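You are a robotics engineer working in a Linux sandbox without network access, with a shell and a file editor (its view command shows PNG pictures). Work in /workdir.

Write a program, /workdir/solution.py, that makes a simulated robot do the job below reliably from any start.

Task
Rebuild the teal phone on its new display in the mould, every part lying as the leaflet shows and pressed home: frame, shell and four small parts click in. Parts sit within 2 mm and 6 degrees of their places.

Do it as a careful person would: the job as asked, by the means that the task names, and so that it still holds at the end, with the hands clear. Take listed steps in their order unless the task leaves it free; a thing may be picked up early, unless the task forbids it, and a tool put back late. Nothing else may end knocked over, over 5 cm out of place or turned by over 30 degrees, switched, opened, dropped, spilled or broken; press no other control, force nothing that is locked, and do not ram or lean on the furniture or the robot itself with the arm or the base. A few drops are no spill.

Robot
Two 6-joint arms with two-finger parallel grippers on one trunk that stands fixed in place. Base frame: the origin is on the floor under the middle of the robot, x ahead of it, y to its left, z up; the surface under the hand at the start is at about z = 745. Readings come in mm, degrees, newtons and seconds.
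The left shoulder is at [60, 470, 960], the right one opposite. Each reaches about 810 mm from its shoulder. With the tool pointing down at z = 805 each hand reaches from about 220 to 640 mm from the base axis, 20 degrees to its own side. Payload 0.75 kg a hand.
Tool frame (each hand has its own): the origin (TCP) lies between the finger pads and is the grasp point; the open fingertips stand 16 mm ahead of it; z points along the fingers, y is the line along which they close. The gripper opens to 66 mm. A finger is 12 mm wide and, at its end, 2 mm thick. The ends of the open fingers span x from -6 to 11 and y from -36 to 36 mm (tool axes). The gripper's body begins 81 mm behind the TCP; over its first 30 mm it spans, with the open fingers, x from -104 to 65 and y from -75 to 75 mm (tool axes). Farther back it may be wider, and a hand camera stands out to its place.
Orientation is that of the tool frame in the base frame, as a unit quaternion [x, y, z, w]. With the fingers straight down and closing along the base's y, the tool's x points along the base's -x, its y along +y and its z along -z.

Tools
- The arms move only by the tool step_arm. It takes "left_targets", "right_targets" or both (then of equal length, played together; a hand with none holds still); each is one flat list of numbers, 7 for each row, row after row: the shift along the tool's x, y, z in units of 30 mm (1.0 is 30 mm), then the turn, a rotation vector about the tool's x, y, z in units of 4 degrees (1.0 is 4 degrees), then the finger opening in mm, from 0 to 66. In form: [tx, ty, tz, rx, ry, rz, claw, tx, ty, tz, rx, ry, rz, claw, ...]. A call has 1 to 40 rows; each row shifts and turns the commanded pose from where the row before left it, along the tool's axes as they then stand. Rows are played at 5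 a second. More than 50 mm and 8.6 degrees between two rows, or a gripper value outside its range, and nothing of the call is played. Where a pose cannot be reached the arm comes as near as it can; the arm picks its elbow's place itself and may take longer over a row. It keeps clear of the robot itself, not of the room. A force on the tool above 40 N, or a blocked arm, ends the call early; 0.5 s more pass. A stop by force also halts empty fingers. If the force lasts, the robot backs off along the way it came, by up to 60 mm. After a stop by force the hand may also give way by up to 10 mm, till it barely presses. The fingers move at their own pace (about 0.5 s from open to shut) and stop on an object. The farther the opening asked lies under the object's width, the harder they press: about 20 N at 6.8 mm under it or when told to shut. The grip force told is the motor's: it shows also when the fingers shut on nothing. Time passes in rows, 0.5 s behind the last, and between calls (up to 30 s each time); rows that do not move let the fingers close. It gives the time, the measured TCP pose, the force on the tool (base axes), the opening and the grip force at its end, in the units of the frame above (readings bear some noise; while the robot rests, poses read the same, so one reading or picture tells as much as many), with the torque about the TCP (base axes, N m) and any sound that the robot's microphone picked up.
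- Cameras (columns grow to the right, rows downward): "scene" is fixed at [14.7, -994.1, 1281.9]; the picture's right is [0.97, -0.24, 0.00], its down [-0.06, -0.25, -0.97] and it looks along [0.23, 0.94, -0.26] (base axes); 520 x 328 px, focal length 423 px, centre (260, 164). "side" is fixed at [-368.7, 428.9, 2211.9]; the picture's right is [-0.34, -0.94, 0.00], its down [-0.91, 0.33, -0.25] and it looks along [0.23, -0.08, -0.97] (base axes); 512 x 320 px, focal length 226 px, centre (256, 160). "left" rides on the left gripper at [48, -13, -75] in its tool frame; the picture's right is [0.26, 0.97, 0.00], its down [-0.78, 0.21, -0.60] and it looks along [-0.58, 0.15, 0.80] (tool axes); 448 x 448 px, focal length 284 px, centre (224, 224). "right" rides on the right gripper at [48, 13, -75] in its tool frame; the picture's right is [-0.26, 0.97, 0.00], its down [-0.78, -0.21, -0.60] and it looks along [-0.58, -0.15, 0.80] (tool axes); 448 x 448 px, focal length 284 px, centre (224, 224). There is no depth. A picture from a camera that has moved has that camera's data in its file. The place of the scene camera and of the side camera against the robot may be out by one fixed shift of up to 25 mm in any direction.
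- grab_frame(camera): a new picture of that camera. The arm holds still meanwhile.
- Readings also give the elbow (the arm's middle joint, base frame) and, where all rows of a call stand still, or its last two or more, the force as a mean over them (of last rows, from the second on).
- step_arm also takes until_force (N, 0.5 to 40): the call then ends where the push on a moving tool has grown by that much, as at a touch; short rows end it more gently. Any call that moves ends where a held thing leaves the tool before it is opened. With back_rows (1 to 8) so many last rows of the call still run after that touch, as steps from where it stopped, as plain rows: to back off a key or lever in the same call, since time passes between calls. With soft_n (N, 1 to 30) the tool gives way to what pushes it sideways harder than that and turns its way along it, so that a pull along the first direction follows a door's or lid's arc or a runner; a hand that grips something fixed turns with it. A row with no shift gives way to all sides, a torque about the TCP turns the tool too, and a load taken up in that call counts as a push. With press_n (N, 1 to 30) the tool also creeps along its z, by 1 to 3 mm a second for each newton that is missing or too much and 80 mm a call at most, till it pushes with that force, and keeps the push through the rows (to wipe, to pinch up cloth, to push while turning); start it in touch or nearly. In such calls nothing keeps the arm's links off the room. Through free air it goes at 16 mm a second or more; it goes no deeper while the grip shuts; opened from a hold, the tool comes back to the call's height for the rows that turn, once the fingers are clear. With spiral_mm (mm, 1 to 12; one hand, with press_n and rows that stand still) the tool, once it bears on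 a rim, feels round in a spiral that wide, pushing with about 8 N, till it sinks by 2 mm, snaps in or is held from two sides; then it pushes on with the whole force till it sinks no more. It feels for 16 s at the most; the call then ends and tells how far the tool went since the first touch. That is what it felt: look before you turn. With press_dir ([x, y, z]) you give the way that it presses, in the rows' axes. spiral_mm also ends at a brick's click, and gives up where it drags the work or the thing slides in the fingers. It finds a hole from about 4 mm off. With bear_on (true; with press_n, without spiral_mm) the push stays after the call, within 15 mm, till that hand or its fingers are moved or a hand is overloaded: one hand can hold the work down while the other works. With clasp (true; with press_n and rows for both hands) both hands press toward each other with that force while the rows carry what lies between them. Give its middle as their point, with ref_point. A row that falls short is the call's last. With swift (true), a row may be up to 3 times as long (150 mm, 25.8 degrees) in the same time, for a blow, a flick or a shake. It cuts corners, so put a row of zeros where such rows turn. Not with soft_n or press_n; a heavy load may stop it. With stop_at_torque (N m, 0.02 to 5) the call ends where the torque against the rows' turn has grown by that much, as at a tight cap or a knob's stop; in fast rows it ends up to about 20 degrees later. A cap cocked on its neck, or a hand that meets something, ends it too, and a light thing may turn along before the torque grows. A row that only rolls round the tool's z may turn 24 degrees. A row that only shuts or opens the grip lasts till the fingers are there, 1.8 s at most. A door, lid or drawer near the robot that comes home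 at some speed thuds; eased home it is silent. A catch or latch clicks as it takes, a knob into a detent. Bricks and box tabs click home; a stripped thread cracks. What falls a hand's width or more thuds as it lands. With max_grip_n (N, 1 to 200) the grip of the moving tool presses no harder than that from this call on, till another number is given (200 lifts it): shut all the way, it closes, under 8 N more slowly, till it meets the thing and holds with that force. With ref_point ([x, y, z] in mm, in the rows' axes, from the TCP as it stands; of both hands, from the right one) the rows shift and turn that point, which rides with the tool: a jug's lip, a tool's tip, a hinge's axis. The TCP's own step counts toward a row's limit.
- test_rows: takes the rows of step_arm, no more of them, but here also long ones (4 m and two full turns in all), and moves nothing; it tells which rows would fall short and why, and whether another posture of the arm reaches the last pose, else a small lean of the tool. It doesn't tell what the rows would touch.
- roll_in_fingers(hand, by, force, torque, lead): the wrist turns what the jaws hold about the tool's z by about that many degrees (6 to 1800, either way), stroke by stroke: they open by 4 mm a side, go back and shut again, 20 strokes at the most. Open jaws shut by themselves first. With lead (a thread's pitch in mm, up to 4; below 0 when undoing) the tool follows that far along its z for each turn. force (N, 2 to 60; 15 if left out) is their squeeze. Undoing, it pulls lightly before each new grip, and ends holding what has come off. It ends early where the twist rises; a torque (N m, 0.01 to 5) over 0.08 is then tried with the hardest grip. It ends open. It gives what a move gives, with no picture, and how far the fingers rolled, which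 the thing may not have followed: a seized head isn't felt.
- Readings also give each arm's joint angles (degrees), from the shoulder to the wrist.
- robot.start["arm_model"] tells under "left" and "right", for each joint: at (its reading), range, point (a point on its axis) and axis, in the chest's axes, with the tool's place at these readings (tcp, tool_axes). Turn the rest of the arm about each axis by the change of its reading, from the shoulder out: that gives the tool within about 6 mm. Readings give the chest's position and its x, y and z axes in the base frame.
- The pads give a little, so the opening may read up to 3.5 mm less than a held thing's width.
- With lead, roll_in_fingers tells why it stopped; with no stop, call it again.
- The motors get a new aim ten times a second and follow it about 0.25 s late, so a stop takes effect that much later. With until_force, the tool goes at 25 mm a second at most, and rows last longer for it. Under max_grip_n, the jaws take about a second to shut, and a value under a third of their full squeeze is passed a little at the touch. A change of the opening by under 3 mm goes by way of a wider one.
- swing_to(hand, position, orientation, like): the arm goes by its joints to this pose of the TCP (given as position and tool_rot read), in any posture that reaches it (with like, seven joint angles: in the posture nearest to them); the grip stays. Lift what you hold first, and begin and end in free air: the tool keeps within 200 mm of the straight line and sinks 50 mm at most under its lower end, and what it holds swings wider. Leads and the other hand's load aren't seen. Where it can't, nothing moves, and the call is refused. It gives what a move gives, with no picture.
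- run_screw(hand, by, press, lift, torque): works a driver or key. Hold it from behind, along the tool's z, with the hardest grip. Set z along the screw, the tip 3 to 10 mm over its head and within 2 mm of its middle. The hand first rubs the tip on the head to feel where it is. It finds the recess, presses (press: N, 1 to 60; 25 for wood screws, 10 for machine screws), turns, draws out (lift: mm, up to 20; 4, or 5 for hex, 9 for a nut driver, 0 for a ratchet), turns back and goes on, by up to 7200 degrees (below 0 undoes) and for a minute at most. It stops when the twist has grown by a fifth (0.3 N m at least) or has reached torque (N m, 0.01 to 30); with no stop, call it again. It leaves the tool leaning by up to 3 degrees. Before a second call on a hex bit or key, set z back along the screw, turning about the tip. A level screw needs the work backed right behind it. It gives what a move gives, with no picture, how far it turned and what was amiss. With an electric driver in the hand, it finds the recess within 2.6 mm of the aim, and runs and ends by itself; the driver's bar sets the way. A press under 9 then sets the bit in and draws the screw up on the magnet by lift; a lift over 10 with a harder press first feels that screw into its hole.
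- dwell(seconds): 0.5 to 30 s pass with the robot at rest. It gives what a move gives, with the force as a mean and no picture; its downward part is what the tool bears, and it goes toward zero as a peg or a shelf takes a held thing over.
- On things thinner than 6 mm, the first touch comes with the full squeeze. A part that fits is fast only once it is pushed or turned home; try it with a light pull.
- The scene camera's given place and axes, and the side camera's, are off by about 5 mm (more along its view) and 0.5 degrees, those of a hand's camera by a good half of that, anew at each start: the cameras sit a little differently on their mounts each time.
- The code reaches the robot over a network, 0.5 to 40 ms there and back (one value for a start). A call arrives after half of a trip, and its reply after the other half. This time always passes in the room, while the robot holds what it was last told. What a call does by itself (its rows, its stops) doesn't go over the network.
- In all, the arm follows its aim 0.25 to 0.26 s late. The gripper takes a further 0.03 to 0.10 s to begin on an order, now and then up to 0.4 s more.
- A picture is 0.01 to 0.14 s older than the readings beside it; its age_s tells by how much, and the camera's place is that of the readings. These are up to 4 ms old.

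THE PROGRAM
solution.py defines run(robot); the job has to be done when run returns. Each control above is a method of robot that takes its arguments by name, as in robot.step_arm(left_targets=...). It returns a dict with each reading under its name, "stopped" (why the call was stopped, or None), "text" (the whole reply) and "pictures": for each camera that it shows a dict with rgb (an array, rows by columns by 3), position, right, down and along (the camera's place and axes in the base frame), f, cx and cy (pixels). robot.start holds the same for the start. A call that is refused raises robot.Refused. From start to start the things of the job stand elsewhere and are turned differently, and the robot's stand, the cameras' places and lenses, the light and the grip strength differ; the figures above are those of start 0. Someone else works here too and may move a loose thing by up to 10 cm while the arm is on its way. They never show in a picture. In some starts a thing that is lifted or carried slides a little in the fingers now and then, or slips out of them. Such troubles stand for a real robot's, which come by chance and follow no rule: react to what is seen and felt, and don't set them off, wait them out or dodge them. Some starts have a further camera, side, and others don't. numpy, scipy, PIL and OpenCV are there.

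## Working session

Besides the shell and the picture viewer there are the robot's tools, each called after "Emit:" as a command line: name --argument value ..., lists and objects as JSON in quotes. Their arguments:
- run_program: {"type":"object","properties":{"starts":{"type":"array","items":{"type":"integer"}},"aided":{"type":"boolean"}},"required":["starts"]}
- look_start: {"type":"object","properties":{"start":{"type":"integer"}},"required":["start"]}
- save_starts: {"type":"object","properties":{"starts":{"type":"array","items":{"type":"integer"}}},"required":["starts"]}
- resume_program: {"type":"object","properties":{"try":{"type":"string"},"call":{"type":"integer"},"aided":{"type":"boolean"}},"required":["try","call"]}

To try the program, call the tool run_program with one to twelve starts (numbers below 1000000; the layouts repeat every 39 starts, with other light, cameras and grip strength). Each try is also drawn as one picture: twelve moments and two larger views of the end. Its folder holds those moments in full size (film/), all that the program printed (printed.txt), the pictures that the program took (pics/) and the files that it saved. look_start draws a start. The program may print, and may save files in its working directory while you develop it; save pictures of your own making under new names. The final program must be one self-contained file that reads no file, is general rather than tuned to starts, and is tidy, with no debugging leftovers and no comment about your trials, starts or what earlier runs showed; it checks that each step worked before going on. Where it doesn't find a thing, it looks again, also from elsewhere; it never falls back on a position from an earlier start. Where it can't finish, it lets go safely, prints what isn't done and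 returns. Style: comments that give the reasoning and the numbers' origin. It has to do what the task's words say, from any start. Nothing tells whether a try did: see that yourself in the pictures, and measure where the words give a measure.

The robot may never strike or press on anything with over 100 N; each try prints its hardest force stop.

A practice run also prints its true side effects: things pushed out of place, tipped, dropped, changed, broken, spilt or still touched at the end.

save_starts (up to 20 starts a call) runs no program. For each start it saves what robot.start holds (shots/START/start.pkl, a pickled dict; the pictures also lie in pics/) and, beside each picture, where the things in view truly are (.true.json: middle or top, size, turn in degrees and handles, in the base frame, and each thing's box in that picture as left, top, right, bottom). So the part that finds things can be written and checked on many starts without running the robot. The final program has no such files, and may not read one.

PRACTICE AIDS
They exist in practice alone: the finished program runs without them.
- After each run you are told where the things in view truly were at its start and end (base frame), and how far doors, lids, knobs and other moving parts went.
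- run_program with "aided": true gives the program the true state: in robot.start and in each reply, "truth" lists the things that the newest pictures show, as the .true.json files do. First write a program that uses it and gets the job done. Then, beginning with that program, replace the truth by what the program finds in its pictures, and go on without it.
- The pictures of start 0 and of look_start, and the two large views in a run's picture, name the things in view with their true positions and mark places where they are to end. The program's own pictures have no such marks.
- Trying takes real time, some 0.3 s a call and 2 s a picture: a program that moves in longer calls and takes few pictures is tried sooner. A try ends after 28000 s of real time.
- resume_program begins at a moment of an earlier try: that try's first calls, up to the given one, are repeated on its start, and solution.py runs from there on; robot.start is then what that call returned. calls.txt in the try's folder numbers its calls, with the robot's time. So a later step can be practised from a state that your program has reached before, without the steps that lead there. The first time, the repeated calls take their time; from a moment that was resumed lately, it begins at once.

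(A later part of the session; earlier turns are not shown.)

```bash
cd /workdir; cat src/e_vision.py src/f_hand.py
```

```text
# ---------------------------------------------------------------- seeing

FINE = 4  # shapes are drawn this many times finer than the picture


def in_front(polygon, near=20):
    """A polygon in a camera's frame, cut off where it reaches behind the camera."""
    kept = []
    for a, b in zip(polygon, np.roll(polygon, -1, 0)):
        if a[2] >= near:
            kept.append(a)
        if (a[2] >= near) != (b[2] >= near):
            kept.append(a + (b - a) * (near - a[2]) / (b[2] - a[2]))
    return np.array(kept) if kept else polygon


class View:
    """One picture with its camera's pose, and what the shapes would look like in it."""

    def __init__(self, picture, camera=None):
        self.image = np.sqrt(picture['rgb'].astype(np.float32) + 12)  # evens out shadow and glare
        self.focal, self.centre = picture['f'], np.array([picture['cx'], picture['cy']]) - 0.5
        axes = np.array([picture['right'], picture['down'], picture['along']]).T
        self.told = pose(picture['position'], Rotation.from_matrix(axes).as_matrix())
        self.camera = self.told if camera is None else camera
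        self.size = np.array(self.image.shape[1::-1])
        self.hidden = np.zeros(self.image.shape[:2], np.uint8)

    def pixels(self, points):
        """Pixel positions of points given in the camera's frame."""
        return points[..., :2] / np.maximum(points[..., 2:], 1) * self.focal + self.centre

    def project(self, points):
        return self.pixels(carry(inv(self.camera), points))

    def is_clear(self, pixels, margin=0):
        """Whether these pixels lie in the picture and not behind the fingers."""
        inside = np.all((pixels >= margin) & (pixels <= self.size - 1 - margin), -1)
        u, v = np.moveaxis(np.clip(np.rint(pixels), 0, self.size - 1).astype(int), -1, 0)
        return inside & (self.hidden[v, u] == 0)

    def hide(self, points):
        """Leave out of account what lies behind the body with these corners."""
        hull = cv2.convexHull(np.rint(self.project(points)).astype(np.int32))
        cv2.polylines(cv2.fillConvexPoly(self.hidden, hull, 1), [hull], True, 1, 2)

    def draw(self, bodies, ground=GREEN, window=None):
        """Paint (shape, pose) pairs in order. Gives the colours, and which slab shows at each fine pixel."""
        low, high = window if window is not None else (np.zeros(2, int), self.size)
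        shape = tuple((high - low)[::-1] * FINE)
        colours, owner = np.empty(shape + (3,), np.uint8), np.zeros(shape, np.int16)
        colours[:] = ground
        number = 0
        for slabs, place in bodies:
            to_camera = inv(self.camera) @ place
            for slab in slabs:
                number += 1
                for faces, colour in ((slab.flanks, slab.side), (slab.lids, slab.top)):
                    if not len(faces):
                        continue
                    faces = carry(to_camera, faces)
                    if len(faces) == 1:
                        faces = in_front(faces[0])[None]
                    fine = (self.pixels(faces) - low + 0.5) * FINE - 0.5
                    after = np.roll(fine, -1, 1)
                    facing = (fine[..., 0] * after[..., 1] - fine[..., 1] * after[..., 0]).sum(1) < 0
                    shown = (fine.max(1) > 0).all(1) & (fine.min(1) < shape[::-1]).all(1)
                    for polygon in np.rint(fine[facing & shown & (faces[..., 2].min(1) > 15)] * 16).astype(np.int32):
                        cv2.fillConvexPoly(colours, polygon, colour, shift=4)
                        cv2.fillConvexPoly(owner, polygon, number, shift=4)
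        small = cv2.resize(colours, tuple(high - low), interpolation=cv2.INTER_AREA).astype(np.float32)
        return np.sqrt(cv2.GaussianBlur(small, (0, 0), 0.7) + 12), owner


def cross_sections(image, pixels, normals, offsets):
    """The image's colours along each normal, averaged over three lines side by side."""
    along = normals[:, ::-1] * (1, -1)
    lines = pixels[:, None] + normals[:, None] * offsets[:, None]
    return sum(cv2.remap(image, (lines + k * along[:, None]).astype(np.float32), None, cv2.INTER_LINEAR,
                         borderMode=cv2.BORDER_REPLICATE) for k in (-1, 0, 1)) / 3


class Edges:
    """Points on the shapes' visible edges, each with how well the picture matches at shifts across it."""

    def __init__(self, view, bodies, wanted, reach):
        rows, number = [np.zeros((0, 9))], 0
        for index, (slabs, place) in enumerate(bodies):
            for slab in slabs:
                number += 1
                if index in wanted:
                    s = slab.samples
                    rows.append(np.c_[carry(place, s[:, :3]), s[:, 3:6] @ place[:3, :3].T, s[:, 6],
                                      np.tile((number, index), (len(s), 1))])
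        rows = np.concatenate(rows)
        points = carry(inv(view.camera), rows[:, :3])
        outward = rows[:, 3:6] @ view.camera[:3, :3]
        up = np.array([place[:3, 2] for _, place in bodies])[rows[:, 8].astype(int)] @ view.camera[:3, :3]
        pixels = view.pixels(points)
        normals = (view.pixels(points + np.cross(up, outward) * 0.1) - pixels)[:, ::-1] * (-1, 1)
        normals /= norm(normals, axis=1, keepdims=True) + 1e-9
        keep = (points[:, 2] > 20) & ((rows[:, 6] == 0) | ((outward * points).sum(1) < 0))
        for offset in (-2.5, 0, 2.5):
            keep &= view.is_clear(pixels + offset * normals, 1)
        self.shifts = np.arange(-reach, reach + 0.25, 0.5)
        self.scores = np.zeros((0, len(self.shifts)))
        if keep.any():
            low = np.maximum(pixels[keep].min(0).astype(int) - 8, 0)
            drawn, owner = view.draw(bodies, GREEN, (low, np.minimum(pixels[keep].max(0).astype(int) + 9, view.size)))
            u, v = np.rint((pixels[keep] - low + 0.5) * FINE - 0.5).astype(int).T
            model = cross_sections(drawn, pixels[keep] - low, normals[keep], np.arange(-6, 7) / 2)
            model -= model.mean(1, keepdims=True)
            contrast = norm(model, axis=(1, 2))
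            # An edge counts if nothing drawn later covers it and it stands out from what lies behind.
            shows = (cv2.dilate(owner, np.ones((5, 5)))[v, u] == rows[keep, 7]) & (contrast > 2)
            keep[keep] = shows
        self.points, self.pixels, self.normals = rows[keep, :3], pixels[keep], normals[keep]
        self.slab, self.body, self.rows = rows[keep, 7].astype(int), rows[keep, 8].astype(int), rows[keep]
        if keep.any():
            model, contrast = model[shows], contrast[shows, None]
            seen = cross_sections(view.image, self.pixels, self.normals, np.arange(-reach - 3, reach + 3.25, 0.5))
            seen = np.lib.stride_tricks.sliding_window_view(seen, 13, axis=1)
            seen = seen - seen.mean(3, keepdims=True)
            # Normalised correlation, damped where the picture is much fainter than the model.
            spread = np.sqrt((seen ** 2).sum((2, 3)) + 0.5 + (0.2 * contrast) ** 2)
            self.scores = np.einsum('nsck,nkc->ns', seen, model) / contrast / spread

    def match(self, expected, width):
        """For each point the best matching shift near the expected one, and a weight for it."""
        s = self.scores
        peaks = (s[:, 1:-1] >= s[:, :-2]) & (s[:, 1:-1] >= s[:, 2:])
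        merit = np.clip(s[:, 1:-1] - 0.4, 0, 1) ** 2 * peaks
        best = np.argmax(merit / (1 + ((self.shifts[1:-1] - expected[:, None]) / width) ** 2), 1)
        left, top, right = (s[np.arange(len(s)), best + k] for k in range(3))
        found = self.shifts[best + 1] + 0.25 * (right - left) / np.maximum(2 * top - left - right, 1e-6)
        found += 0.5 / FINE  # filled polygons come out half a fine pixel too large
        weight = merit[np.arange(len(s)), best] / 0.25 / (1 + ((found - expected) / width) ** 2) ** 2
        return np.where(weight > 0, found, expected), np.minimum(weight, 1)

    def slopes(self, view, pivot):
        """How far each point moves across its edge as its body shifts and turns in the pivot's frame."""
        to_camera = inv(view.camera) @ pivot
        local = carry(inv(pivot), self.points)
        points = carry(to_camera, local)
        pull = np.c_[self.normals, -(self.normals * points[:, :2]).sum(1) / points[:, 2]] * view.focal / points[:, 2:]
        pull = pull @ to_camera[:3, :3]
        return np.c_[pull, np.cross(local, pull) * np.pi / 180]


Fit = namedtuple('Fit', 'motion share count doubt')


def spread(*deviations):
    return np.diag(np.square(deviations))


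def align(views, bodies, wanted, pivot, leeway, reaches):
    """Find the motion of the wanted bodies, as one, that brings their edges onto those in the pictures.

    leeway: the covariance of their shift along and turn about the pivot's axes. reaches: pixels
    searched in each pass. Gives the motion, the share of the edge points that agree with it, their
    number, and the covariance that is left."""
    prior, motion = np.linalg.inv(leeway), np.eye(4)
    for reach in reaches:
        moved = [(slabs, motion @ place if k in wanted else place) for k, (slabs, place) in enumerate(bodies)]
        edges = [Edges(view, moved, wanted, reach) for view in views]
        if min(len(edge.points) for edge in edges) < 4:
            return Fit(motion, 0.0, 0, leeway)
        parts = [edge.slopes(view, motion @ pivot) for edge, view in zip(edges, views)]
        slopes, so_far, step = np.concatenate(parts), twist(inv(pivot) @ motion @ pivot), np.zeros(6)
        for width in np.geomspace(reach, 0.7, 8):
            found, weight = np.hstack([edge.match(part @ step, width) for edge, part in zip(edges, parts)])
            weighted = slopes.T * weight / max(0.6, width / 2) ** 2  # edges are good to about 0.6 px
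            information = weighted @ slopes + prior
            step = np.linalg.solve(information, weighted @ found - prior @ so_far)
        motion = motion @ pivot @ untwist(step) @ inv(pivot)
    return Fit(motion, np.mean(weight > 0.15), np.sum(weight > 0.15), np.linalg.inv(information))


def from_above(view, plane, half, scale):
    """The picture laid onto a plane: a square map of this half width (mm) at scale mm a pixel."""
    ticks = np.arange(-round(half / scale), round(half / scale) + 1) * scale
    grid = np.stack(np.meshgrid(ticks, -ticks) + (np.zeros((len(ticks),) * 2),), -1)
    points = carry(inv(view.camera) @ plane, grid)
    pixels = view.pixels(points)
    coarser = scale * view.focal / norm(plane[:3, 3] - view.camera[:3, 3])
    image = cv2.GaussianBlur(view.image, (0, 0), coarser / 2) if coarser > 1.2 else view.image
    return cv2.remap(image, pixels.astype(np.float32), None, cv2.INTER_LINEAR), \
        view.is_clear(pixels) & (points[..., 2] > 20)


def search(view, bodies, centre, height, size, half, yaws, scale, ground=GREEN):
    """Slide and turn a drawing of the bodies (posed about their own origin) over the picture.

    They are sought within half of centre, their main face lying height above it; size is the radius
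    that the drawing covers. Gives the best pose and its correlation."""
    plane = flat(*centre[:2], centre[2] + height)
    seen, clear = from_above(view, plane, half + size, scale)
    backdrop = np.sqrt(np.array(ground, np.float32) + 12)
    seen = (seen - backdrop) * clear[..., None]
    n = 2 * round(size / scale) + 1
    above = View(dict(rgb=np.zeros((n, n, 3)), f=1e5 / scale, cx=n / 2, cy=n / 2, position=(0, 0, 1e5),
                      right=(1, 0, 0), down=(0, -1, 0), along=(0, 0, -1)))
    drawing = above.draw(bodies, ground)[0] - backdrop
    best = (-1, None)
    for yaw in yaws:
        turned = cv2.warpAffine(drawing, cv2.getRotationMatrix2D(((n - 1) / 2,) * 2, float(yaw), 1), (n, n))
        turned -= turned.mean((0, 1))
        region = cv2.dilate((np.abs(turned - turned[0, 0]).sum(2) > 0.3).astype(np.float32), np.ones((9, 9)))
        score = masked_correlation(seen, clear.astype(np.float32), turned, region)
        row, column = np.unravel_index(np.argmax(score), score.shape)
        if score[row, column] > best[0]:
            middle = (len(score) - 1) / 2
            best = score[row, column], flat(centre[0] + (column - middle) * scale,
                                            centre[1] - (row - middle) * scale, centre[2], yaw)
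    return best[1], best[0]


def masked_correlation(seen, clear, drawing, region):
    """Normalised correlation over the pixels that are both in the drawing's region and in clear view."""
    def slide(a, b):
        return cv2.matchTemplate(np.ascontiguousarray(a, np.float32), np.ascontiguousarray(b, np.float32), cv2.TM_CCORR)

    drawing = drawing * region[..., None]
    count = slide(clear, region) + 1
    product, seen_power = slide(seen, drawing), slide((seen ** 2).sum(2), region)
    drawn_power = slide(clear, (drawing ** 2).sum(2))
    for k in range(3):
        seen_sum, drawn_sum = slide(seen[..., k], region), slide(clear, drawing[..., k])
        product -= seen_sum * drawn_sum / count
        seen_power -= seen_sum ** 2 / count
        drawn_power -= drawn_sum ** 2 / count
    drawn_power = np.maximum(drawn_power, 0) + 1
    score = product / np.sqrt((np.maximum(seen_power, 0) + 0.1 * drawn_power) * drawn_power)
    return score * np.minimum(count / region.sum() / 0.7, 1)  # mostly hidden matches count less


def dark_edge(image, pixels, normals, reach):
    """How far along each normal the picture steps from finger black to something lighter, and by how much."""
    offsets = np.arange(-reach, reach + 0.1, 0.25)
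    grey = cross_sections(image, pixels, normals, offsets).mean(2)
    rise = (grey[:, 8:] - grey[:, :-8]) * (grey[:, :-8] < np.median(grey.min(1)) + 3.5)
    around = np.clip(rise.argmax(1), 5, rise.shape[1] - 6)[:, None] + np.arange(-5, 6)
    peak = np.take_along_axis(rise, around, 1)
    peak = np.maximum(peak - peak.max(1, keepdims=True) / 2, 0) + 1e-9
    return (peak * offsets[around + 4]).sum(1) / peak.sum(1), rise.max(1)

# ---------------------------------------------------------------- the hands

# A finger as the hand camera shows it: tool x, distance out from the finger's inner face, tool z.
FINGER_EDGES = np.array([[(14.61, 15.36, -15), (8.08, 2.78, 15.83)], [(8.38, 0.02, 15.83), (-1.53, 0.02, 15.91)],
                         [(-1.53, 0.02, 15.91), (-17.7, 4.44, -30)]])
FINGER_BODY = np.array([(8.4, 0, 15.9), (8.1, 2.8, 15.9), (-1.5, 0, 15.9), (-1.5, 2.8, 15.9),
                        (22.4, 6.6, -52), (22.4, 30.5, -52), (-25.7, 6.6, -52), (-25.7, 30.5, -52)])
TIP = np.array([3.4, 0, 15.9])  # midway between the fingertips' ends


def on_finger(points, side, opening):
    return (points + (0, opening / 2, 0)) * (1, side, 1)


def fingers_and_body(opening, shut):
    """Points in the tool that fill the room which the fingers sweep between two openings, and the body's front."""
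    points = [(x, side * y, TIP[2] - up) for up in (0, 4, 8, 14, 22, 32) for side in (-1, 1)
              for x in np.linspace(-1.5 - 0.35 * up, 8.4 + 0.21 * up, 5)
              for y in np.linspace(shut / 2, opening / 2 + 2.8 + 0.41 * up, 5)]
    return np.r_[points, lifted(lattice(175, 156, 6) - (19.5, 0), -75)]


def gripping(place, yaw, height=0, lean=0):
    """The tool's pose with its fingertips at this height over a place."""
    return place @ flat(z=height, yaw=yaw) @ pose(axes=turn((0, lean, 0)) @ DOWN) @ pose(-TIP)


class Hand(Arm):
    """An arm with its camera, and what it has learnt from its pictures.

    The readings are off by millimetres and degrees, mostly because each joint's zero is off. A Kalman filter
    follows these six errors together with the stations' places (x, y, z and yaw each). The waist's error is taken
    as nil, so each hand has places of its own."""

    def __init__(self, robot, side):
        super().__init__(robot, side)
        self.mount = inv(self.pose) @ View(robot.start['pictures'][side]).told
        self.bias, self.place, self.unsure = np.zeros(6), {}, set()  # unsure: stations that must be sought anew
        self.doubt = spread(0, 0.6, 0.6, 2.5, 2.5, 4, *[0] * 4 * len(STATIONS))
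        self.free = []  # the upward force read (the joints' friction) at each step of a free descent
        self.local = np.eye(4)  # what the last picture showed beyond the joints' errors

    @property
    def tool(self):
        """Where the tool truly is."""
        return self.local @ self.forward(self.joints(self.pose) + self.bias)

    @property
    def tip(self):
        return carry(self.tool, TIP)

    def look(self):
        self.local = np.eye(4)
        reply = self.robot.grab_frame(camera=self.side)
        self.listen(reply)
        view = View(reply['pictures'][self.side], self.tool @ self.mount)
        for side in (-1, 1):
            view.hide(carry(self.tool, on_finger(FINGER_BODY, side, self.opening)))
        view.opening, view.fingers = self.grip, view.hidden.copy()
        if self.part:
            view.hide(corners(self.part, self.tool @ self.held))
        return view

    def loosen(self, station, shift, yaw, height=0):
        """Allow for a station having moved by about so much."""
        k = 6 + 4 * STATIONS.index(station)
        self.doubt[k:k + 4, k:k + 4] += spread(shift, shift, height, yaw)

    def fix(self, view, station, bodies):
        """Learn from a picture of a station, given as bodies in its own axes. Tells whether it was recognised."""
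        pivot, place, k = pose(self.tip), self.place[station], 6 + 4 * STATIONS.index(station)
        effect = np.zeros((6, len(self.doubt)))  # how the station seems to move with each unknown
        effect[:, :6] = -self.gearing(self.joints(self.pose) + self.bias, self.tip)
        effect[:3, k:k + 3], effect[5, k + 3] = np.eye(3), 1
        effect[:3, k + 3] = np.cross((0, 0, np.pi / 180), self.tip - place[:3, 3])
        leeway = effect @ self.doubt @ effect.T + spread(0.3, 0.3, 0.3, 0.15, 0.15, 0.15)
        pixels = 2 * np.sqrt(np.trace(leeway[:3, :3])) * view.focal / (view.camera[2, 3] - TABLE) + 3
        reaches = [reach for reach in (16, 9) if reach < 1.5 * pixels] + [5, 2]
        fit = align([view], [(slabs, place @ at) for slabs, at in bodies], range(len(bodies)), pivot, leeway, reaches)
        seen = twist(inv(pivot) @ fit.motion @ pivot)
        log('fix', station, reaches[0], fit.share, fit.count, seen, 'sd', np.sqrt(np.diag(fit.doubt)))
        view.entry.update(station=station, cam=inv(fit.motion @ place) @ view.camera, bodies=bodies, share=fit.share)
        if fit.share < 0.42 or fit.count < 12:
            return False
        gain = self.doubt @ effect.T @ np.linalg.inv(leeway)
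        step, tool = gain @ seen, inv(fit.motion @ place) @ self.tool
        # Large steps are good only to first order, and the joints' errors change a little with posture.
        self.doubt += spread(*0.1 * step) - gain @ (leeway - fit.doubt) @ gain.T
        self.doubt[1:6, 1:6] += 0.01 ** 2 * np.eye(5)
        self.bias += step[:6]
        for name, change in zip(STATIONS, step[6:].reshape(-1, 4)):
            if name in self.place:
                self.place[name] = flat(*self.place[name][:3, 3] + change[:3], yaw_of(self.place[name]) + change[3])
        self.local = np.eye(4)
        self.local = self.place[station] @ tool @ inv(self.tool)
        view.camera = self.tool @ self.mount
        return True

    def calibrate(self, views):
        """Fit the camera's place on the hand to the fingers' outlines. Gives the share of them that it explains."""
        steps = np.linspace(0.12, 0.88, 12)[:, None, None]
        samples = (FINGER_EDGES[:, 0] * (1 - steps) + FINGER_EDGES[:, 1] * steps).reshape(-1, 3)
        ahead = samples + 0.01 * np.tile(FINGER_EDGES[:, 1] - FINGER_EDGES[:, 0], (len(steps), 1))
        prior, change = np.diag(1 / np.square([3, 3, 3, 0.3, 0.3, 0.3])), np.zeros(6)
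        for reach in (30, 20, 12, 6, 3, 3):
            slopes, found = [], []
            for view, side in ((view, side) for view in views for side in (-1, 1)):
                def pixels(points, extra=0):
                    return view.pixels(carry(inv(self.mount @ untwist(change + extra)), on_finger(points, side, view.opening)))
                at = pixels(samples)
                normals = (pixels(ahead) - at)[:, ::-1] * (-side, side)
                normals /= norm(normals, axis=1, keepdims=True)
                shift, strength = dark_edge(view.image, at, normals, reach)
                keep = (strength > 1.2) & np.all((at > 2) & (at < view.size - 3), 1)
                slopes.append(np.array([((pixels(samples, k) - at) * normals).sum(1) * 100 for k in np.eye(6) / 100]).T[keep])
                found.append(shift[keep])
            slopes, found, step = np.concatenate(slopes), np.concatenate(found), np.zeros(6)
            for width in np.geomspace(reach, max(reach / 8, 0.3), 8):
                weighted = slopes.T / (1 + ((found - slopes @ step) / width) ** 2) / width ** 2
                step = np.linalg.solve(weighted @ slopes + prior, weighted @ found - prior @ change)
            change += step
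        share = np.sum(np.abs(found - slopes @ step) < 0.5) / (2 * len(views) * len(samples))
        if share > 0.75:
            self.mount = self.mount @ untwist(change)
        return share

    def aim(self, goal, start=None):
        """The command that brings the tool to goal: each joint leads by its friction, the way it turns from start."""
        joints = self.joints(inv(self.local) @ goal)
        way = joints - self.joints(inv(self.local) @ (self.tool if start is None else start))
        return self.forward(self.weightless(joints - self.bias) + STICTION * np.clip(way / 0.1, -1, 1))

    def go(self, goal):
        self.swing(self.aim(goal))

    def travel(self, goal, clear=TABLE + 110, pace=45, **options):
        """Go to a pose far off, keeping the fingertips at least this high on the way."""
        command, start, rows = self.command, self.tool, []
        for stop in (flat(z=max(0, clear - self.tip[2])) @ start, flat(z=max(0, clear - carry(goal, TIP)[2])) @ goal, goal):
            if norm(twist(inv(start) @ stop)) > 1e-6:
                rows += self.line(self.aim(stop, start), pace)
                self.command, start = rows[-1], stop
        self.command = command
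        self.play(rows + rows[-1:], **options)

    def fingers(self, opening, force=200):
        self.grip = float(np.clip(opening, 0, 66))
        self.play([self.command], max_grip_n=force)

    def bearings(self, tool):
        """Level directions at a tool pose, inward and sideways, and how far the tool goes each way for a mm of descent.

        On this slant shoulder, elbow and waist all keep turning one way, so none of them sticks. Going inward
        at twice the rate, the shoulder would stand still."""
        wrist = carry(tool, (0, 0, -HAND))
        outward, reach = self.outward(wrist), norm((wrist - self.shoulder)[:2])
        elbow_alone = np.tan(np.arccos(min(reach / (norm(UPPER_ARM) + FOREARM), 0.97)))
        return np.array([-outward, self.mirror * np.cross((0, 0, 1), outward)]), np.array([min(0.3, elbow_alone / 2), 0.2])

    def slant(self, tool):
        ways, rates = self.bearings(tool)
        return rates @ ways - (0, 0, 1)

    def above(self, goal, height):
        return flat(*-height * self.slant(goal)) @ goal

    def edge_down(self, drop, aside):
        """One short step down, and as nearly so far aside as no joint has to turn back for."""
        ways, rates = self.bearings(self.tool)
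        self.swing(flat(*np.clip(ways @ aside, 0, 2.2 * drop * rates) @ ways - (0, 0, drop)) @ self.command)

    def run_in(self, goal, height):
        """Come down from some 15 mm higher to this height over goal, which takes up the slack in the joints."""
        self.go(self.above(goal, height + 7))
        self.go(self.above(goal, height))
        self.free = [self.force[2]]

    def bearing(self):
        """How hard the hand bears on something. Friction alone reads as about 2.4 N on the way down."""
        return self.force[2] - np.clip(np.median(self.free), 2, 3.5)

    def creep(self, goal, height=0, slanting=True):
        """Come down towards goal, to this height over it or until something bears or clicks. Gives the height left."""
        target, clicks = carry(goal, TIP), self.clicks
        slant = self.slant(goal) if slanting else np.array([0, 0, -1])
        for _ in range(25):
            left = self.tip[2] - target[2]
            if left < height + 0.35 or self.bearing() > 2.5 or self.clicks != clicks:
                break
            if slanting and left > 2:
                self.free.append(self.force[2])
            drop = np.clip(0.55 * (left - height), 0.9, 4)
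            self.edge_down(drop, drop * slant + 0.7 * (target - left * slant - self.tip))
        return self.tip[2] - target[2]

    def push(self, force):
        """Make the fingertips push straight down with this much more force."""
        torques = -force * self.gearing(self.joints(self.pose), carry(self.pose, TIP))[2] * 180 / np.pi / 1000
        self.swing(self.forward(self.joints(self.command) + torques / STIFFNESS))

    def relax(self):
        """Take every joint's command back to the middle of its stiction: the hand stays, and no push is left."""
        self.swing(self.forward(self.weightless(self.joints(self.pose))))

    def haul(self, motion, press):
        """Press on what the fingertips touch, and slide it over the table by this motion."""
        goal = motion @ self.tool
        self.play([self.command] * 2, press_n=press)
        self.play(self.line(self.aim(goal), 10) + [self.aim(goal)] * 8, press_n=press)
        for _ in range(3):
            miss = (goal - self.tool)[:2, 3]
            log('slid', miss, self.force, self.opening)
            if norm(miss) < 12:
                break
            further = flat(*0.8 * miss) @ self.command
            self.play(self.line(further, 5) + [further] * 10, press_n=press)
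        self.relax()  # the arm is wound up by some 30 mm, and would spring on when lifted

    def rise(self, height):
        """Go up from the relaxed state. The first millimetres are by shoulder and wrist alone, which is straightest."""
        start, step = self.tip[2], np.array([0, -0.4, 0, 0, 0.35, 0])
        joints = self.joints(self.command) - STICTION * (0, 1, 0, 0, 0, 0)
        for count in range(1, 5):
            self.swing(self.forward(joints + step * count))
            if self.tip[2] > start + 4:
                break
        self.swing(flat(z=start + height - self.tip[2]) @ self.forward(self.joints(self.command) - STICTION * (0, 0, 1, 0, 0, 0)))

    def vantage(self, point, distance):
        """A tool pose that shows point in the free part of the picture, leaning outward as far as reach demands."""
        outward = self.outward(point)
        ray = self.mount[:3, :3] @ (0, -0.3, 1)
        for lean in range(0, 60, 5):
            axes = turn((0, 0, np.degrees(np.arctan2(outward[1], outward[0])))) @ turn((0, -lean, 0)) @ DOWN
            tool = pose(point - axes @ (self.mount[:3, 3] + distance * ray / norm(ray)), axes)
            if self.spare(tool) > 35:
                break
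        return tool
```

```bash
cd /workdir; cat src/g_relief.py src/g_bench.py
```

```text
# ---------------------------------------------------------------- the lie of the land


class Relief:
    """How high things stand on the table, on a grid of millimetres."""

    CORNER, SIZE = np.array([100, -640]), np.array([700, 1280])

    def __init__(self, bodies, table):
        self.heights, self.table = np.full(self.SIZE, table, np.float32), table
        lids = [carry(place, lid) for slabs, place in bodies for slab in slabs for lid in slab.lids]
        for lid in sorted(lids, key=lambda lid: lid[:, 2].mean()):
            corners_ = np.rint((lid[:, :2] - self.CORNER)[:, ::-1] * 16).astype(np.int32)
            cv2.fillConvexPoly(self.heights, corners_, float(lid[:, 2].mean()), shift=4)
        self.sure = cv2.erode(self.heights, np.ones((3, 3)))  # without the doubtful millimetre along each edge

    def cell(self, points):
        return tuple(np.moveaxis(np.clip(np.rint(points[..., :2] - self.CORNER), 0, self.SIZE - 1).astype(int), -1, 0))

    def at(self, points):
        return self.heights[self.cell(points)]

    def under(self, part, place, margin):
        """The heights under a part and so far round it."""
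        return self.at(carry(place, lifted(lattice(*np.add(SHAPES[part][0].plan[2:4], 2 * margin), 1.5), 0)))

    def is_on_table(self, place):
        return place[2, 3] < self.table + 2 and tilt_of(place) < 1

    def room(self, tool, opening, shut):
        """How far a hand, closing from one opening to another, stays over everything."""
        points = carry(tool, fingers_and_body(opening, shut))
        return (points[:, 2] - self.sure[self.cell(points)]).min()

    def clearings(self, part, place, margin):
        """Places where the ground is level so far round a part, the nearest first."""
        points = place[:2, 3] + lattice(500, 500, 8)
        points = points[on_mat(points, radius(part) + 20)]
        for point in points[np.argsort(norm(points - place[:2, 3], axis=1))]:
            heights = self.under(part, flat(*point, 0, yaw_of(place)), margin)
            if np.ptp(heights) < 1:
                yield flat(*point, heights.max(), yaw_of(place))

    def route(self, part, start, goal, shoulder):
        """Points about 4 mm apart from start to goal, keeping off edges where the part would tip over if it slipped."""
        coarse = cv2.dilate(self.heights, np.ones((5, 5)))[::4, ::4]
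        size, n = np.add(SHAPES[part][0].plan[2:4], 12 if radius(part) < 50 else 0), 2 * int(radius(part) / 4) + 7
        yaw = yaw_of(start) + wrap(yaw_of(goal) - yaw_of(start), 180) / 2
        local = carry(flat(yaw=-yaw), lifted(lattice(4 * n, 4 * n, 4), 0))[:, :2].reshape(n, n, 2)
        inside = np.all(np.abs(local) < size / 2, -1)
        cost = 5 + cv2.morphologyEx(self.heights, cv2.MORPH_GRADIENT, np.ones((15, 15)))[::4, ::4] * min(1, 10 / radius(part))
        for k in range(2):
            one, other = (cv2.dilate(coarse, np.uint8(inside & (side * local[..., k] > size[k] / 5)), borderType=cv2.BORDER_REPLICATE)
                          for side in (-1, 1))
            cost += np.abs(one - other) * (size.min() / size[k]) ** 3  # a long part tipped endwise is still easy to grip
        points = np.indices(cost.shape).reshape(2, -1).T * 4 + self.CORNER
        stretch = max(norm(end[:2, 3] - shoulder[:2]) for end in (start, goal))
        cost = cost.ravel() + np.maximum(norm(points - shoulder[:2], axis=1) - stretch - 5, 0)
        cost += np.maximum(MAT[0, 0] + 55 - points[:, 0], 0)
        cells = np.arange(cost.size).reshape(coarse.shape)[2:-2, 2:-2].ravel()
        hops = np.array([(0, 1), (1, 0), (1, 1), (1, -1), (1, 2), (2, 1), (1, -2), (2, -1)])
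        here, there = np.tile(cells, len(hops)), (cells + (hops @ (coarse.shape[1], 1))[:, None]).ravel()
        graph = coo_matrix(((cost[here] + cost[there]) * norm(points[here] - points[there], axis=1), (here, there)), (cost.size,) * 2)
        first, last = (norm(points - end[:2, 3], axis=1).argmin() for end in (start, goal))
        onward, way = csgraph.dijkstra(graph, False, last, True)[1], [first]
        while way[-1] != last:
            way.append(onward[way[-1]])
        return np.r_[[start[:2, 3]], points[way[1:-1]], [goal[:2, 3]]]


def along(route, count):
    """So many points evenly along a route, from its first to its last."""
    gone = np.r_[0, np.cumsum(norm(np.diff(route, axis=0), axis=1))]
    return np.array([np.interp(np.linspace(0, gone[-1], count), gone, line) for line in route.T]).T


def length_of(route):
    return norm(np.diff(route, axis=0), axis=1).sum()


# ---------------------------------------------------------------- finding a part that may lie any way up


def tones(image):
    """Colours as two hues and a brightness, on log scales, so that light and shade change only the last."""
    logs = 2 * np.log(image)
    return np.stack([logs[..., 0] - logs[..., 1], logs[..., 2] - logs[..., 1], logs.mean(-1)], -1)


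def likelihood(seen, expected, deviations):
    return np.exp(-0.5 * (((seen - expected) / deviations) ** 2).sum(-1)) / np.prod(deviations, -1)


def resemblance(seen, expected):
    """The likelihood of tones where a colour is expected. Cameras differ more on strong hues than on greys."""
    return likelihood(seen, expected, (0.08, 0.08, 0.5) + np.abs(expected) * (0.2, 0.2, 0))


def contours(image):
    """How steeply the tones change at each pixel."""
    return norm([cv2.Sobel(image, -1, k, 1 - k, scale=1 / 8) for k in (0, 1)], axis=(0, 3))


class Stray:
    """Weighs poses of a part by how much better it explains the pictures than what was there without it."""

    def __init__(self, part, relief):
        self.part, self.relief, self.views, body = part, relief, [], SHAPES[part][0]
        spacing = np.sqrt(np.prod(body.plan[2:4]) / np.clip(20 * body.radius, 100, 300))
        plan = lattice(*body.plan[2:4], spacing)
        plan = plan[body.covers(plan)]
        top = np.array([(slab.z1, *slab.top) for slab in SHAPES[part]])
        top = top[np.max([k * slab.covers(plan) for k, slab in enumerate(SHAPES[part])], 0)]
        # Each row of faces: points, their outward normals times the share of the part that they stand for, colours.
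        faces = [(np.c_[plan, top[:, 0]], (0, 0, 1 / len(plan)), top[:, 1:]), (lifted(plan, 0), (0, 0, -1 / len(plan)), body.top)]
        rim, normals = outline(*body.plan, spacing)
        layers = int(np.ceil(body.z1 / spacing / 1.5))
        faces += [(lifted(rim, (k + 0.5) / layers * body.z1), lifted(normals, 0) * body.z1 / layers / spacing / len(plan), body.side)
                  for k in range(layers)]
        # Two numbers below any colour stand for "has an edge", on the outlines, and "has none", amid the back.
        faces += [(lifted(rim, z), (0, 0, way / len(rim)), -2) for z, way in ((0, -1), (body.z1, 1))]
        faces += [(lifted(0.4 * plan[::5], 0), (0, 0, -5 / len(plan)), -1)]
        self.points, self.areas, colours = (np.concatenate([np.broadcast_to(face[k], face[0].shape) for face in faces]) for k in range(3))
        colours, self.kinds = np.unique(colours, axis=0, return_inverse=True)
        self.colours = colours = colours[2:]
        # Only the marks tell a part's face from its plain back, so they count for a third of it however small they are.
        self.plain = np.all(colours == body.top, 1).argmax()
        marked = np.any(colours != body.top, 1) & np.any(colours != body.side, 1)
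        self.stress = marked * max(0.33 / np.any(top[:, 1:] != body.top, 1).mean() - 1, 0)
        self.half, self.random = half_size(part), np.random.default_rng(0)
        self.middle = self.half * (0, 0, 1)

    def add(self, view, bodies, before=None):
        """Take in a picture, with the known things in it and perhaps an earlier picture from the same place."""
        seen, drawn = tones(view.image), tones(view.draw(bodies)[0])
        seen -= np.median((seen - drawn)[view.hidden == 0], 0)  # the light's colour and strength
        anything = likelihood(seen, (0, 0, 4.3), (0.5, 0.5, 1))
        other, new_edges = 0.5 * resemblance(seen, drawn) + 0.5 * anything, np.zeros(view.hidden.shape)
        now = tones(cv2.GaussianBlur(view.image, (0, 0), 0.8))
        if before is not None:
            grid = np.moveaxis(np.indices(view.hidden.shape)[::-1], 0, -1)
            rays = np.dstack([(grid - view.centre) / view.focal, np.ones(view.hidden.shape)]) @ view.camera[:3, :3].T
            ground = view.camera[:3, 3] + rays * (view.camera[2, 3] - self.relief.table - 15) / np.maximum(-rays[..., 2:], 0.05)
            pixels = before.project(ground).astype(np.float32)
            then = tones(cv2.remap(cv2.GaussianBlur(before.image, (0, 0), 0.8), pixels, None, cv2.INTER_LINEAR,
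                                   borderMode=cv2.BORDER_REPLICATE))
            same = likelihood(now, then, 0.04 + 0.25 * cv2.morphologyEx(then, cv2.MORPH_GRADIENT, np.ones((3, 3))))
            shadow = likelihood(now, then - (0, 0, 0.3), (0.08, 0.08, 0.35))
            known = before.is_clear(pixels, 2)
            other = np.where(known, 0.9 * same + 0.07 * shadow + 0.03 * anything, other)
            new_edges = known * np.log((contours(now) + 0.01) / (cv2.dilate(contours(then), np.ones((3, 3))) + 0.01))
        colours = tones(np.sqrt(self.colours + 12.0))
        fitting = np.array([0.85 * resemblance(seen, colour) + 0.15 * anything for colour in colours])
        # Where the ground has the part's own colour, an unchanged pixel speaks neither for nor against it.
        other = np.minimum(other, np.maximum(fitting, resemblance(colours, colours)[:, None, None] / 8))
        odds = np.log(fitting / other).clip(-3, 4)
        promise = odds.max(0) + 2 * np.maximum(new_edges, 0)
        odds += self.stress[:, None, None] * np.log(fitting / fitting[self.plain]).clip(-3, 3)
        odds = np.r_[[2 * np.maximum(new_edges, -0.3), -2 * np.log(np.maximum(contours(now) / 0.04, 1))], odds, [promise]]
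        self.views.append((view, np.pad(odds * (view.hidden == 0), ((0, 0), (1, 1), (1, 1))).astype(np.float32)))

    def weigh(self, places, axes):
        """Let parts with their middles over these places down till they touch. Gives the middles and the scores."""
        offsets, areas = (rows @ axes.transpose(0, 2, 1) for rows in (self.points - self.middle, self.areas))
        level = offsets + lifted(places[:, :2], 0)[:, None]
        ground = self.relief.sure[self.relief.cell(level)]
        middles = np.c_[places[:, :2], (ground - offsets[..., 2]).max(1)]
        # Things come to rest low, and never higher than if they lay flat on the highest ground beneath them.
        tiptoe = middles[:, 2] - ground.max(1) - self.half[np.abs(axes[:, 2]).argmax(1)]
        scores = -(0.5 * (middles[:, 2] - self.relief.at(middles)) + 10 * np.maximum(tiptoe, 0)) / np.sqrt(radius(self.part))
        for view, odds in self.views:
            rays = offsets + (middles - view.camera[:3, 3])[:, None]
            u, v = np.moveaxis(np.clip(view.pixels(rays @ view.camera[:3, :3]) + 1.5, 0, view.size + 1).astype(int), -1, 0)
            shown = np.maximum(-(areas * rays).sum(2), 0) / norm(rays[:, :1], axis=2)
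            scores += (shown * odds[self.kinds.ravel(), v, u]).sum(1)
        return middles, scores

    def guesses(self, centres, reach):
        """The best poses within reach of any of these points, each with its score; no two at one spot, the best first."""
        size, random, body = radius(self.part), self.random, SHAPES[self.part][0]
        places = np.concatenate([lattice(2 * reach, 2 * reach, min(size / 3, reach / 8)) + centre[:2] for centre in centres])
        places, promise = np.c_[places, self.relief.at(places) + body.z1], 0
        for view, odds in self.views:
            across = int(min(body.plan[2:4]) * view.focal / (view.camera[2, 3] - self.relief.table)) | 1
            u, v = np.clip(view.project(places) + 1.5, 0, view.size + 1).astype(int).T
            promise += cv2.blur(odds[-1], (across, across))[v, u]
        places = random.choice(places[np.argsort(-promise + 100 * ~on_mat(places))[:150]], 1500)
        # A small part may turn over as it falls, and a stout one may stay on its side.
        rolls = random.choice([0, 0, 180 * (size < 20), 90 * (size < 14)], len(places))
        axes = Rotation.from_euler('ZXZ', np.c_[random.uniform(0, 360, len(places)), rolls, 90 * random.integers(0, 4, len(places))], degrees=True).as_matrix()
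        places, scores = self.weigh(places, axes)
        for stride, count in zip(np.geomspace(1, 0.04, 22), np.geomspace(300, 24, 22).astype(int)):
            best = np.argsort(-scores)[:count]
            tries = np.repeat(best, 8)
            steps = stride * random.normal(size=(len(tries), 6)) * (random.random((len(tries), 6)) < 0.5)
            tried = turn(steps[:, 3:] * (12, 12, 25)) @ axes[tries]
            moved, gained = self.weigh(places[tries] + steps[:, :3] * (1 + size / 4), tried)
            pick = gained.reshape(-1, 8).argmax(1) + 8 * np.arange(count)
            better = gained[pick] > scores[best]
            for old, new in ((places, moved), (axes, tried), (scores, gained)):
                old[best[better]] = new[pick[better]]
        found = []
        for k in np.argsort(-scores):
            guess = pose(places[k], axes[k]) @ pose(-self.middle)
            if len(found) < 3 and all(norm((guess - other)[:2, 3]) > 1.5 * size for _, other in found):
                found.append((scores[k], guess))
        return found

# ---------------------------------------------------------------- what is where

LYING = spread(1.5, 1.5, 0.02, 0.02, 0.02, 5)  # leeway of a part that lies flat where it is expected
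PROPPED = spread(1.5, 1.5, 1.5, 6, 6, 5)  # and of one that may lean on something
NAMES = dict(panels='panel rest', modules='module rest', mould='mould', display='display', frame='mid frame',
             vib='vibration motor', selfie='selfie camera', ear='earpiece', main='main board', shield='shield lid',
             cam='main camera', charge='charging board', speaker='loudspeaker', jack='headphone jack', batt='battery',
             shell='shell', glass='camera glass')


class Bench:
    """Which parts lie on or by each station, posed in its axes; and how the hands find them."""

    def __init__(self):
        self.parts = {station: {part: flat(*at, PEDESTAL) for part, at in parts.items()}
                      for station, parts in WAITING.items()}
        self.route, self.references = None, []  # the last route surveyed, and each picture of it with its tool pose
        self.blocks = {}  # parts that don't lie face up; the pose listed for them is the block's
        self.finds = []  # where the part in work was taken to be after each search

    def station_of(self, part):
        return next((station for station in STATIONS if part in self.parts[station]), None)

    def pose_of(self, hand, part):
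        station = self.station_of(part)
        return hand.place[station] @ self.parts[station][part]

    def corners_of(self, hand, part, scale=1):
        return carry(self.pose_of(hand, part), scale * np.concatenate([slab.corners for slab in self.shape(part)]))

    def shape(self, part):
        return [self.blocks[part].slab] if part in self.blocks else SHAPES[part]

    def bodies(self, station, without=None):
        lying = [(self.shape(part), at) for part, at in self.parts[station].items() if part != without]
        return [(SHAPES[station], np.eye(4))] + lying + [(SHAPES['posts'], np.eye(4))] * (station == 'mould')

    def sight(self, hand, station, near, half):
        """Seek a station in a new picture, within half of a point. Tells whether it was found."""
        view, bodies = hand.look(), self.bodies(station)
        yaws = np.arange(-180, 0 if station == 'mould' else 180, 8)  # the bare mould looks the same both ways round
        place, score = search(view, bodies, near, 0.7 * PEDESTAL, radius(station) + 12, half, yaws, 3)
        log('sight', station, score, place[:3, 3], yaw_of(place))
        if score < 0.4:
            return False
        hand.loosen(station, 15, 6, 0 if station in hand.place else 3)
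        hand.place[station] = flat(*place[:2, 3], hand.place.get(station, place)[2, 3], yaw_of(place))
        return hand.fix(view, station, bodies)

    def locate(self, hand, station, spot):
        """Look over a spot, and then round about it, until the station is found; then look again from right over it."""
        hand.grip = hand.grip if hand.part else 66
        for aside in ((0, 0), (-60, 100), (-60, -100), (100, 0), (0, 0)):
            near = np.r_[np.add(spot, aside), TABLE]
            hand.travel(hand.vantage(near, 330))
            if self.sight(hand, station, near, 220):
                hand.travel(hand.vantage(hand.place[station][:3, 3], 250))
                if hand.fix(hand.look(), station, self.bodies(station)):
                    hand.unsure.discard(station)
                    return
        raise Trouble(f'the {NAMES[station]} was not found')

    def watch(self, hand, station, without=None):
        """Take a picture at a station and learn from it, leaving out the body with these corners, which may have moved.

        Gives the view, its camera posed in the station's axes, and whether the station was recognised."""
        view = hand.look()
        if without is not None:
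            view.hide(without)
        hand.loosen(station, 0.2, 0.1)
        known = hand.fix(view, station, self.bodies(station))
        view.hidden, view.camera = view.fingers, inv(hand.place[station]) @ view.camera
        return view, known

    def confirm(self, hand, station, without=None):
        """Watch a station that has to be there."""
        view, known = self.watch(hand, station, without)
        if not known:
            hand.unsure.add(station)
            raise Trouble(f'the {NAMES[station]} is not where it was')
        return view

    def measure(self, views, station, part, at, leeway, reaches=(7, 3, 2)):
        """Fit one part, expected at this pose in a station's axes, in pictures. Gives its pose and the fit."""
        bodies = self.bodies(station, part)
        fit = align(views, bodies + [(self.shape(part), at)], [len(bodies)], at, leeway, reaches)
        log('measure', part, fit.share, fit.count, twist(inv(at) @ fit.motion @ at))
        return fit.motion @ at, fit

    def follow_phone(self, view):
        """The phone has some play between the mould's posts: measure where it now lies."""
        lying = self.parts['mould']
        fit = align([view], self.bodies('mould'), range(1, len(lying) + 1), np.eye(4), spread(0.3, 0.3, 0.02, 0.02, 0.02, 0.2), (2, 2))
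        log('phone', fit.share, twist(fit.motion))
        if fit.share > 0.6:
            lying.update({part: fit.motion @ at for part, at in lying.items()})

    def surroundings(self, hand, without=None):
        """All that a hand knows of, posed in its own axes."""
        return [(slabs, place @ at) for station, place in hand.place.items() for slabs, at in self.bodies(station, without)]

    def relief(self, hand, without):
        return Relief(self.surroundings(hand, without), np.mean([place[2, 3] for place in hand.place.values()]))

    def survey(self, hand, part, route):
        """Take pictures along the route that a part is to go. Should it slip, it shows as the difference."""
        distance = 150 + 1.7 * radius(part)
        spacing = 0.42 * distance  # so that every spot is seen from two or three sides
        if length_of(route) < spacing:
            sideways = np.cross((0, 0, 1), hand.outward(np.r_[route[0], 0]))[:2]
            route = route.mean(0) + np.outer((-0.5, 0.5), spacing * sideways)
        self.route, self.references, hand.grip = route, [], 66
        for point in along(route, int(np.ceil(length_of(route) / spacing - 0.01)) + 1)[::-1]:
            tool = hand.vantage(np.r_[point, TABLE + 15], distance)
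            hand.travel(tool, TABLE + 60, max_grip_n=200)
            view = hand.look()
            view.hide(self.corners_of(hand, part, 1.2))
            self.references.append((tool, view))

    def seek(self, hand, part, last):
        """Find a part that has gone astray on its route or near its last known pose, and list it with the nearest station."""
        bodies, hand.grip = self.surroundings(hand), 66
        stray = Stray(part, self.relief(hand, part))
        for tool, before in self.references:
            hand.travel(tool, TABLE + 60, max_grip_n=200)
            stray.add(hand.look(), bodies, before)
        refuted = []
        for aside in [None] + sorted(lattice(360, 360, 120), key=norm):
            centres = along(self.route, 6) if aside is None else [last[:2, 3] + aside]
            if aside is not None:
                tools = [hand.vantage(np.r_[centres[0] + (0, side), TABLE + 15], 190 + 1.7 * radius(part)) for side in (-30, 30)]
                if not on_mat(centres[0], -40) or min(map(hand.spare, tools)) < 5:
                    continue
                for tool in tools:
                    hand.travel(tool, TABLE + 60)
                    stray.add(hand.look(), bodies)
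            for score, guess in stray.guesses(centres, 70):
                log('guess', part, score, guess[:3, 3], yaw_of(guess), tilt_of(guess), truth(part))
                # A spot is doubted more each time that it has come to nothing.
                doubt = 0.5 * sum(norm(guess[:2, 3] - spot) < 6 for spot in self.finds + 4 * refuted)
                if score > 1.2 + doubt:
                    if self.examine(hand, stray, guess, yaw_of(last), 2.8 + doubt):
                        return
                    refuted.append(guess[:2, 3])
        raise Stuck(f'the {NAMES[part]} was not found')

    def examine(self, hand, stray, guess, last_yaw, least):
        """Look at a guess closely from two sides. If the part is there, with at least this score, note how it lies."""
        part, station = stray.part, min(hand.place, key=lambda name: norm((hand.place[name] - guess)[:2, 3]))
        outward, views = hand.outward(guess[:3, 3]), []
        top = stray.relief.under(part, level(guess), 45).max()
        self.blocks.pop(part, None)
        for side in (-80, 80):
            height = max(guess[2, 3] + 22 + radius(part) / 2, top + 12)
            over = gripping(flat(*guess[:2, 3], height), np.degrees(np.arctan2(outward[1], outward[0])) + side) @ flat(x=12)
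            if hand.spare(over) < 5:
                over = hand.vantage(guess[:3, 3] + side / 3 * np.cross((0, 0, 1), outward), 130 + radius(part))
            hand.travel(over, TABLE + 45)
            views.append(self.watch(hand, station, corners(part, guess))[0])
        for view in views:
            close = copy.copy(view)
            close.camera = hand.place[station] @ view.camera
            stray.add(close, self.surroundings(hand))
        score, guess = stray.guesses([guess[:2, 3]], 4 + radius(part) / 4)[0]
        log('close', part, score, guess[:3, 3], yaw_of(guess), tilt_of(guess))
        repeat, to_station = REPEATS.get(part, 360), inv(hand.place[station])
        if tilt_of(guess) > 60:
            self.blocks[part], guess = as_block(part, guess)
            repeat = 360 if self.blocks[part].on_side else repeat
        measured, fit = self.measure(views, station, part, to_station @ guess, spread(1, 1, 1, 5, 5, 5), (5, 3, 2))
        if fit.share > 0.4:
            guess = hand.place[station] @ measured
        if score < least or fit.share <= 0.4 and radius(part) > 20:
            return False
        guess = guess @ flat(yaw=last_yaw + wrap(yaw_of(guess) - last_yaw, repeat) - yaw_of(guess))
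        # What is within the errors of lying flat on the ground does lie so.
        ground = stray.relief.under(part, level(guess), -0.5)
        lying = flat(*guess[:2, 3], ground.max(), yaw_of(guess))
        off = (corners(part, guess) - corners(part, lying))[:, 2]
        if np.ptp(off) < 2 and abs(off.mean()) < 2.5 or radius(part) < 20 and np.ptp(ground) < 1.3:
            guess = lying
        log('STRAY', part, station, guess[:3, 3], turn_of(flat(yaw=-yaw_of(guess)) @ guess), yaw_of(guess), self.blocks[part].on_side if part in self.blocks else 'up', truth(part))
        self.parts[station][part] = to_station @ guess
        self.finds.append(guess[:2, 3])
        return True
```

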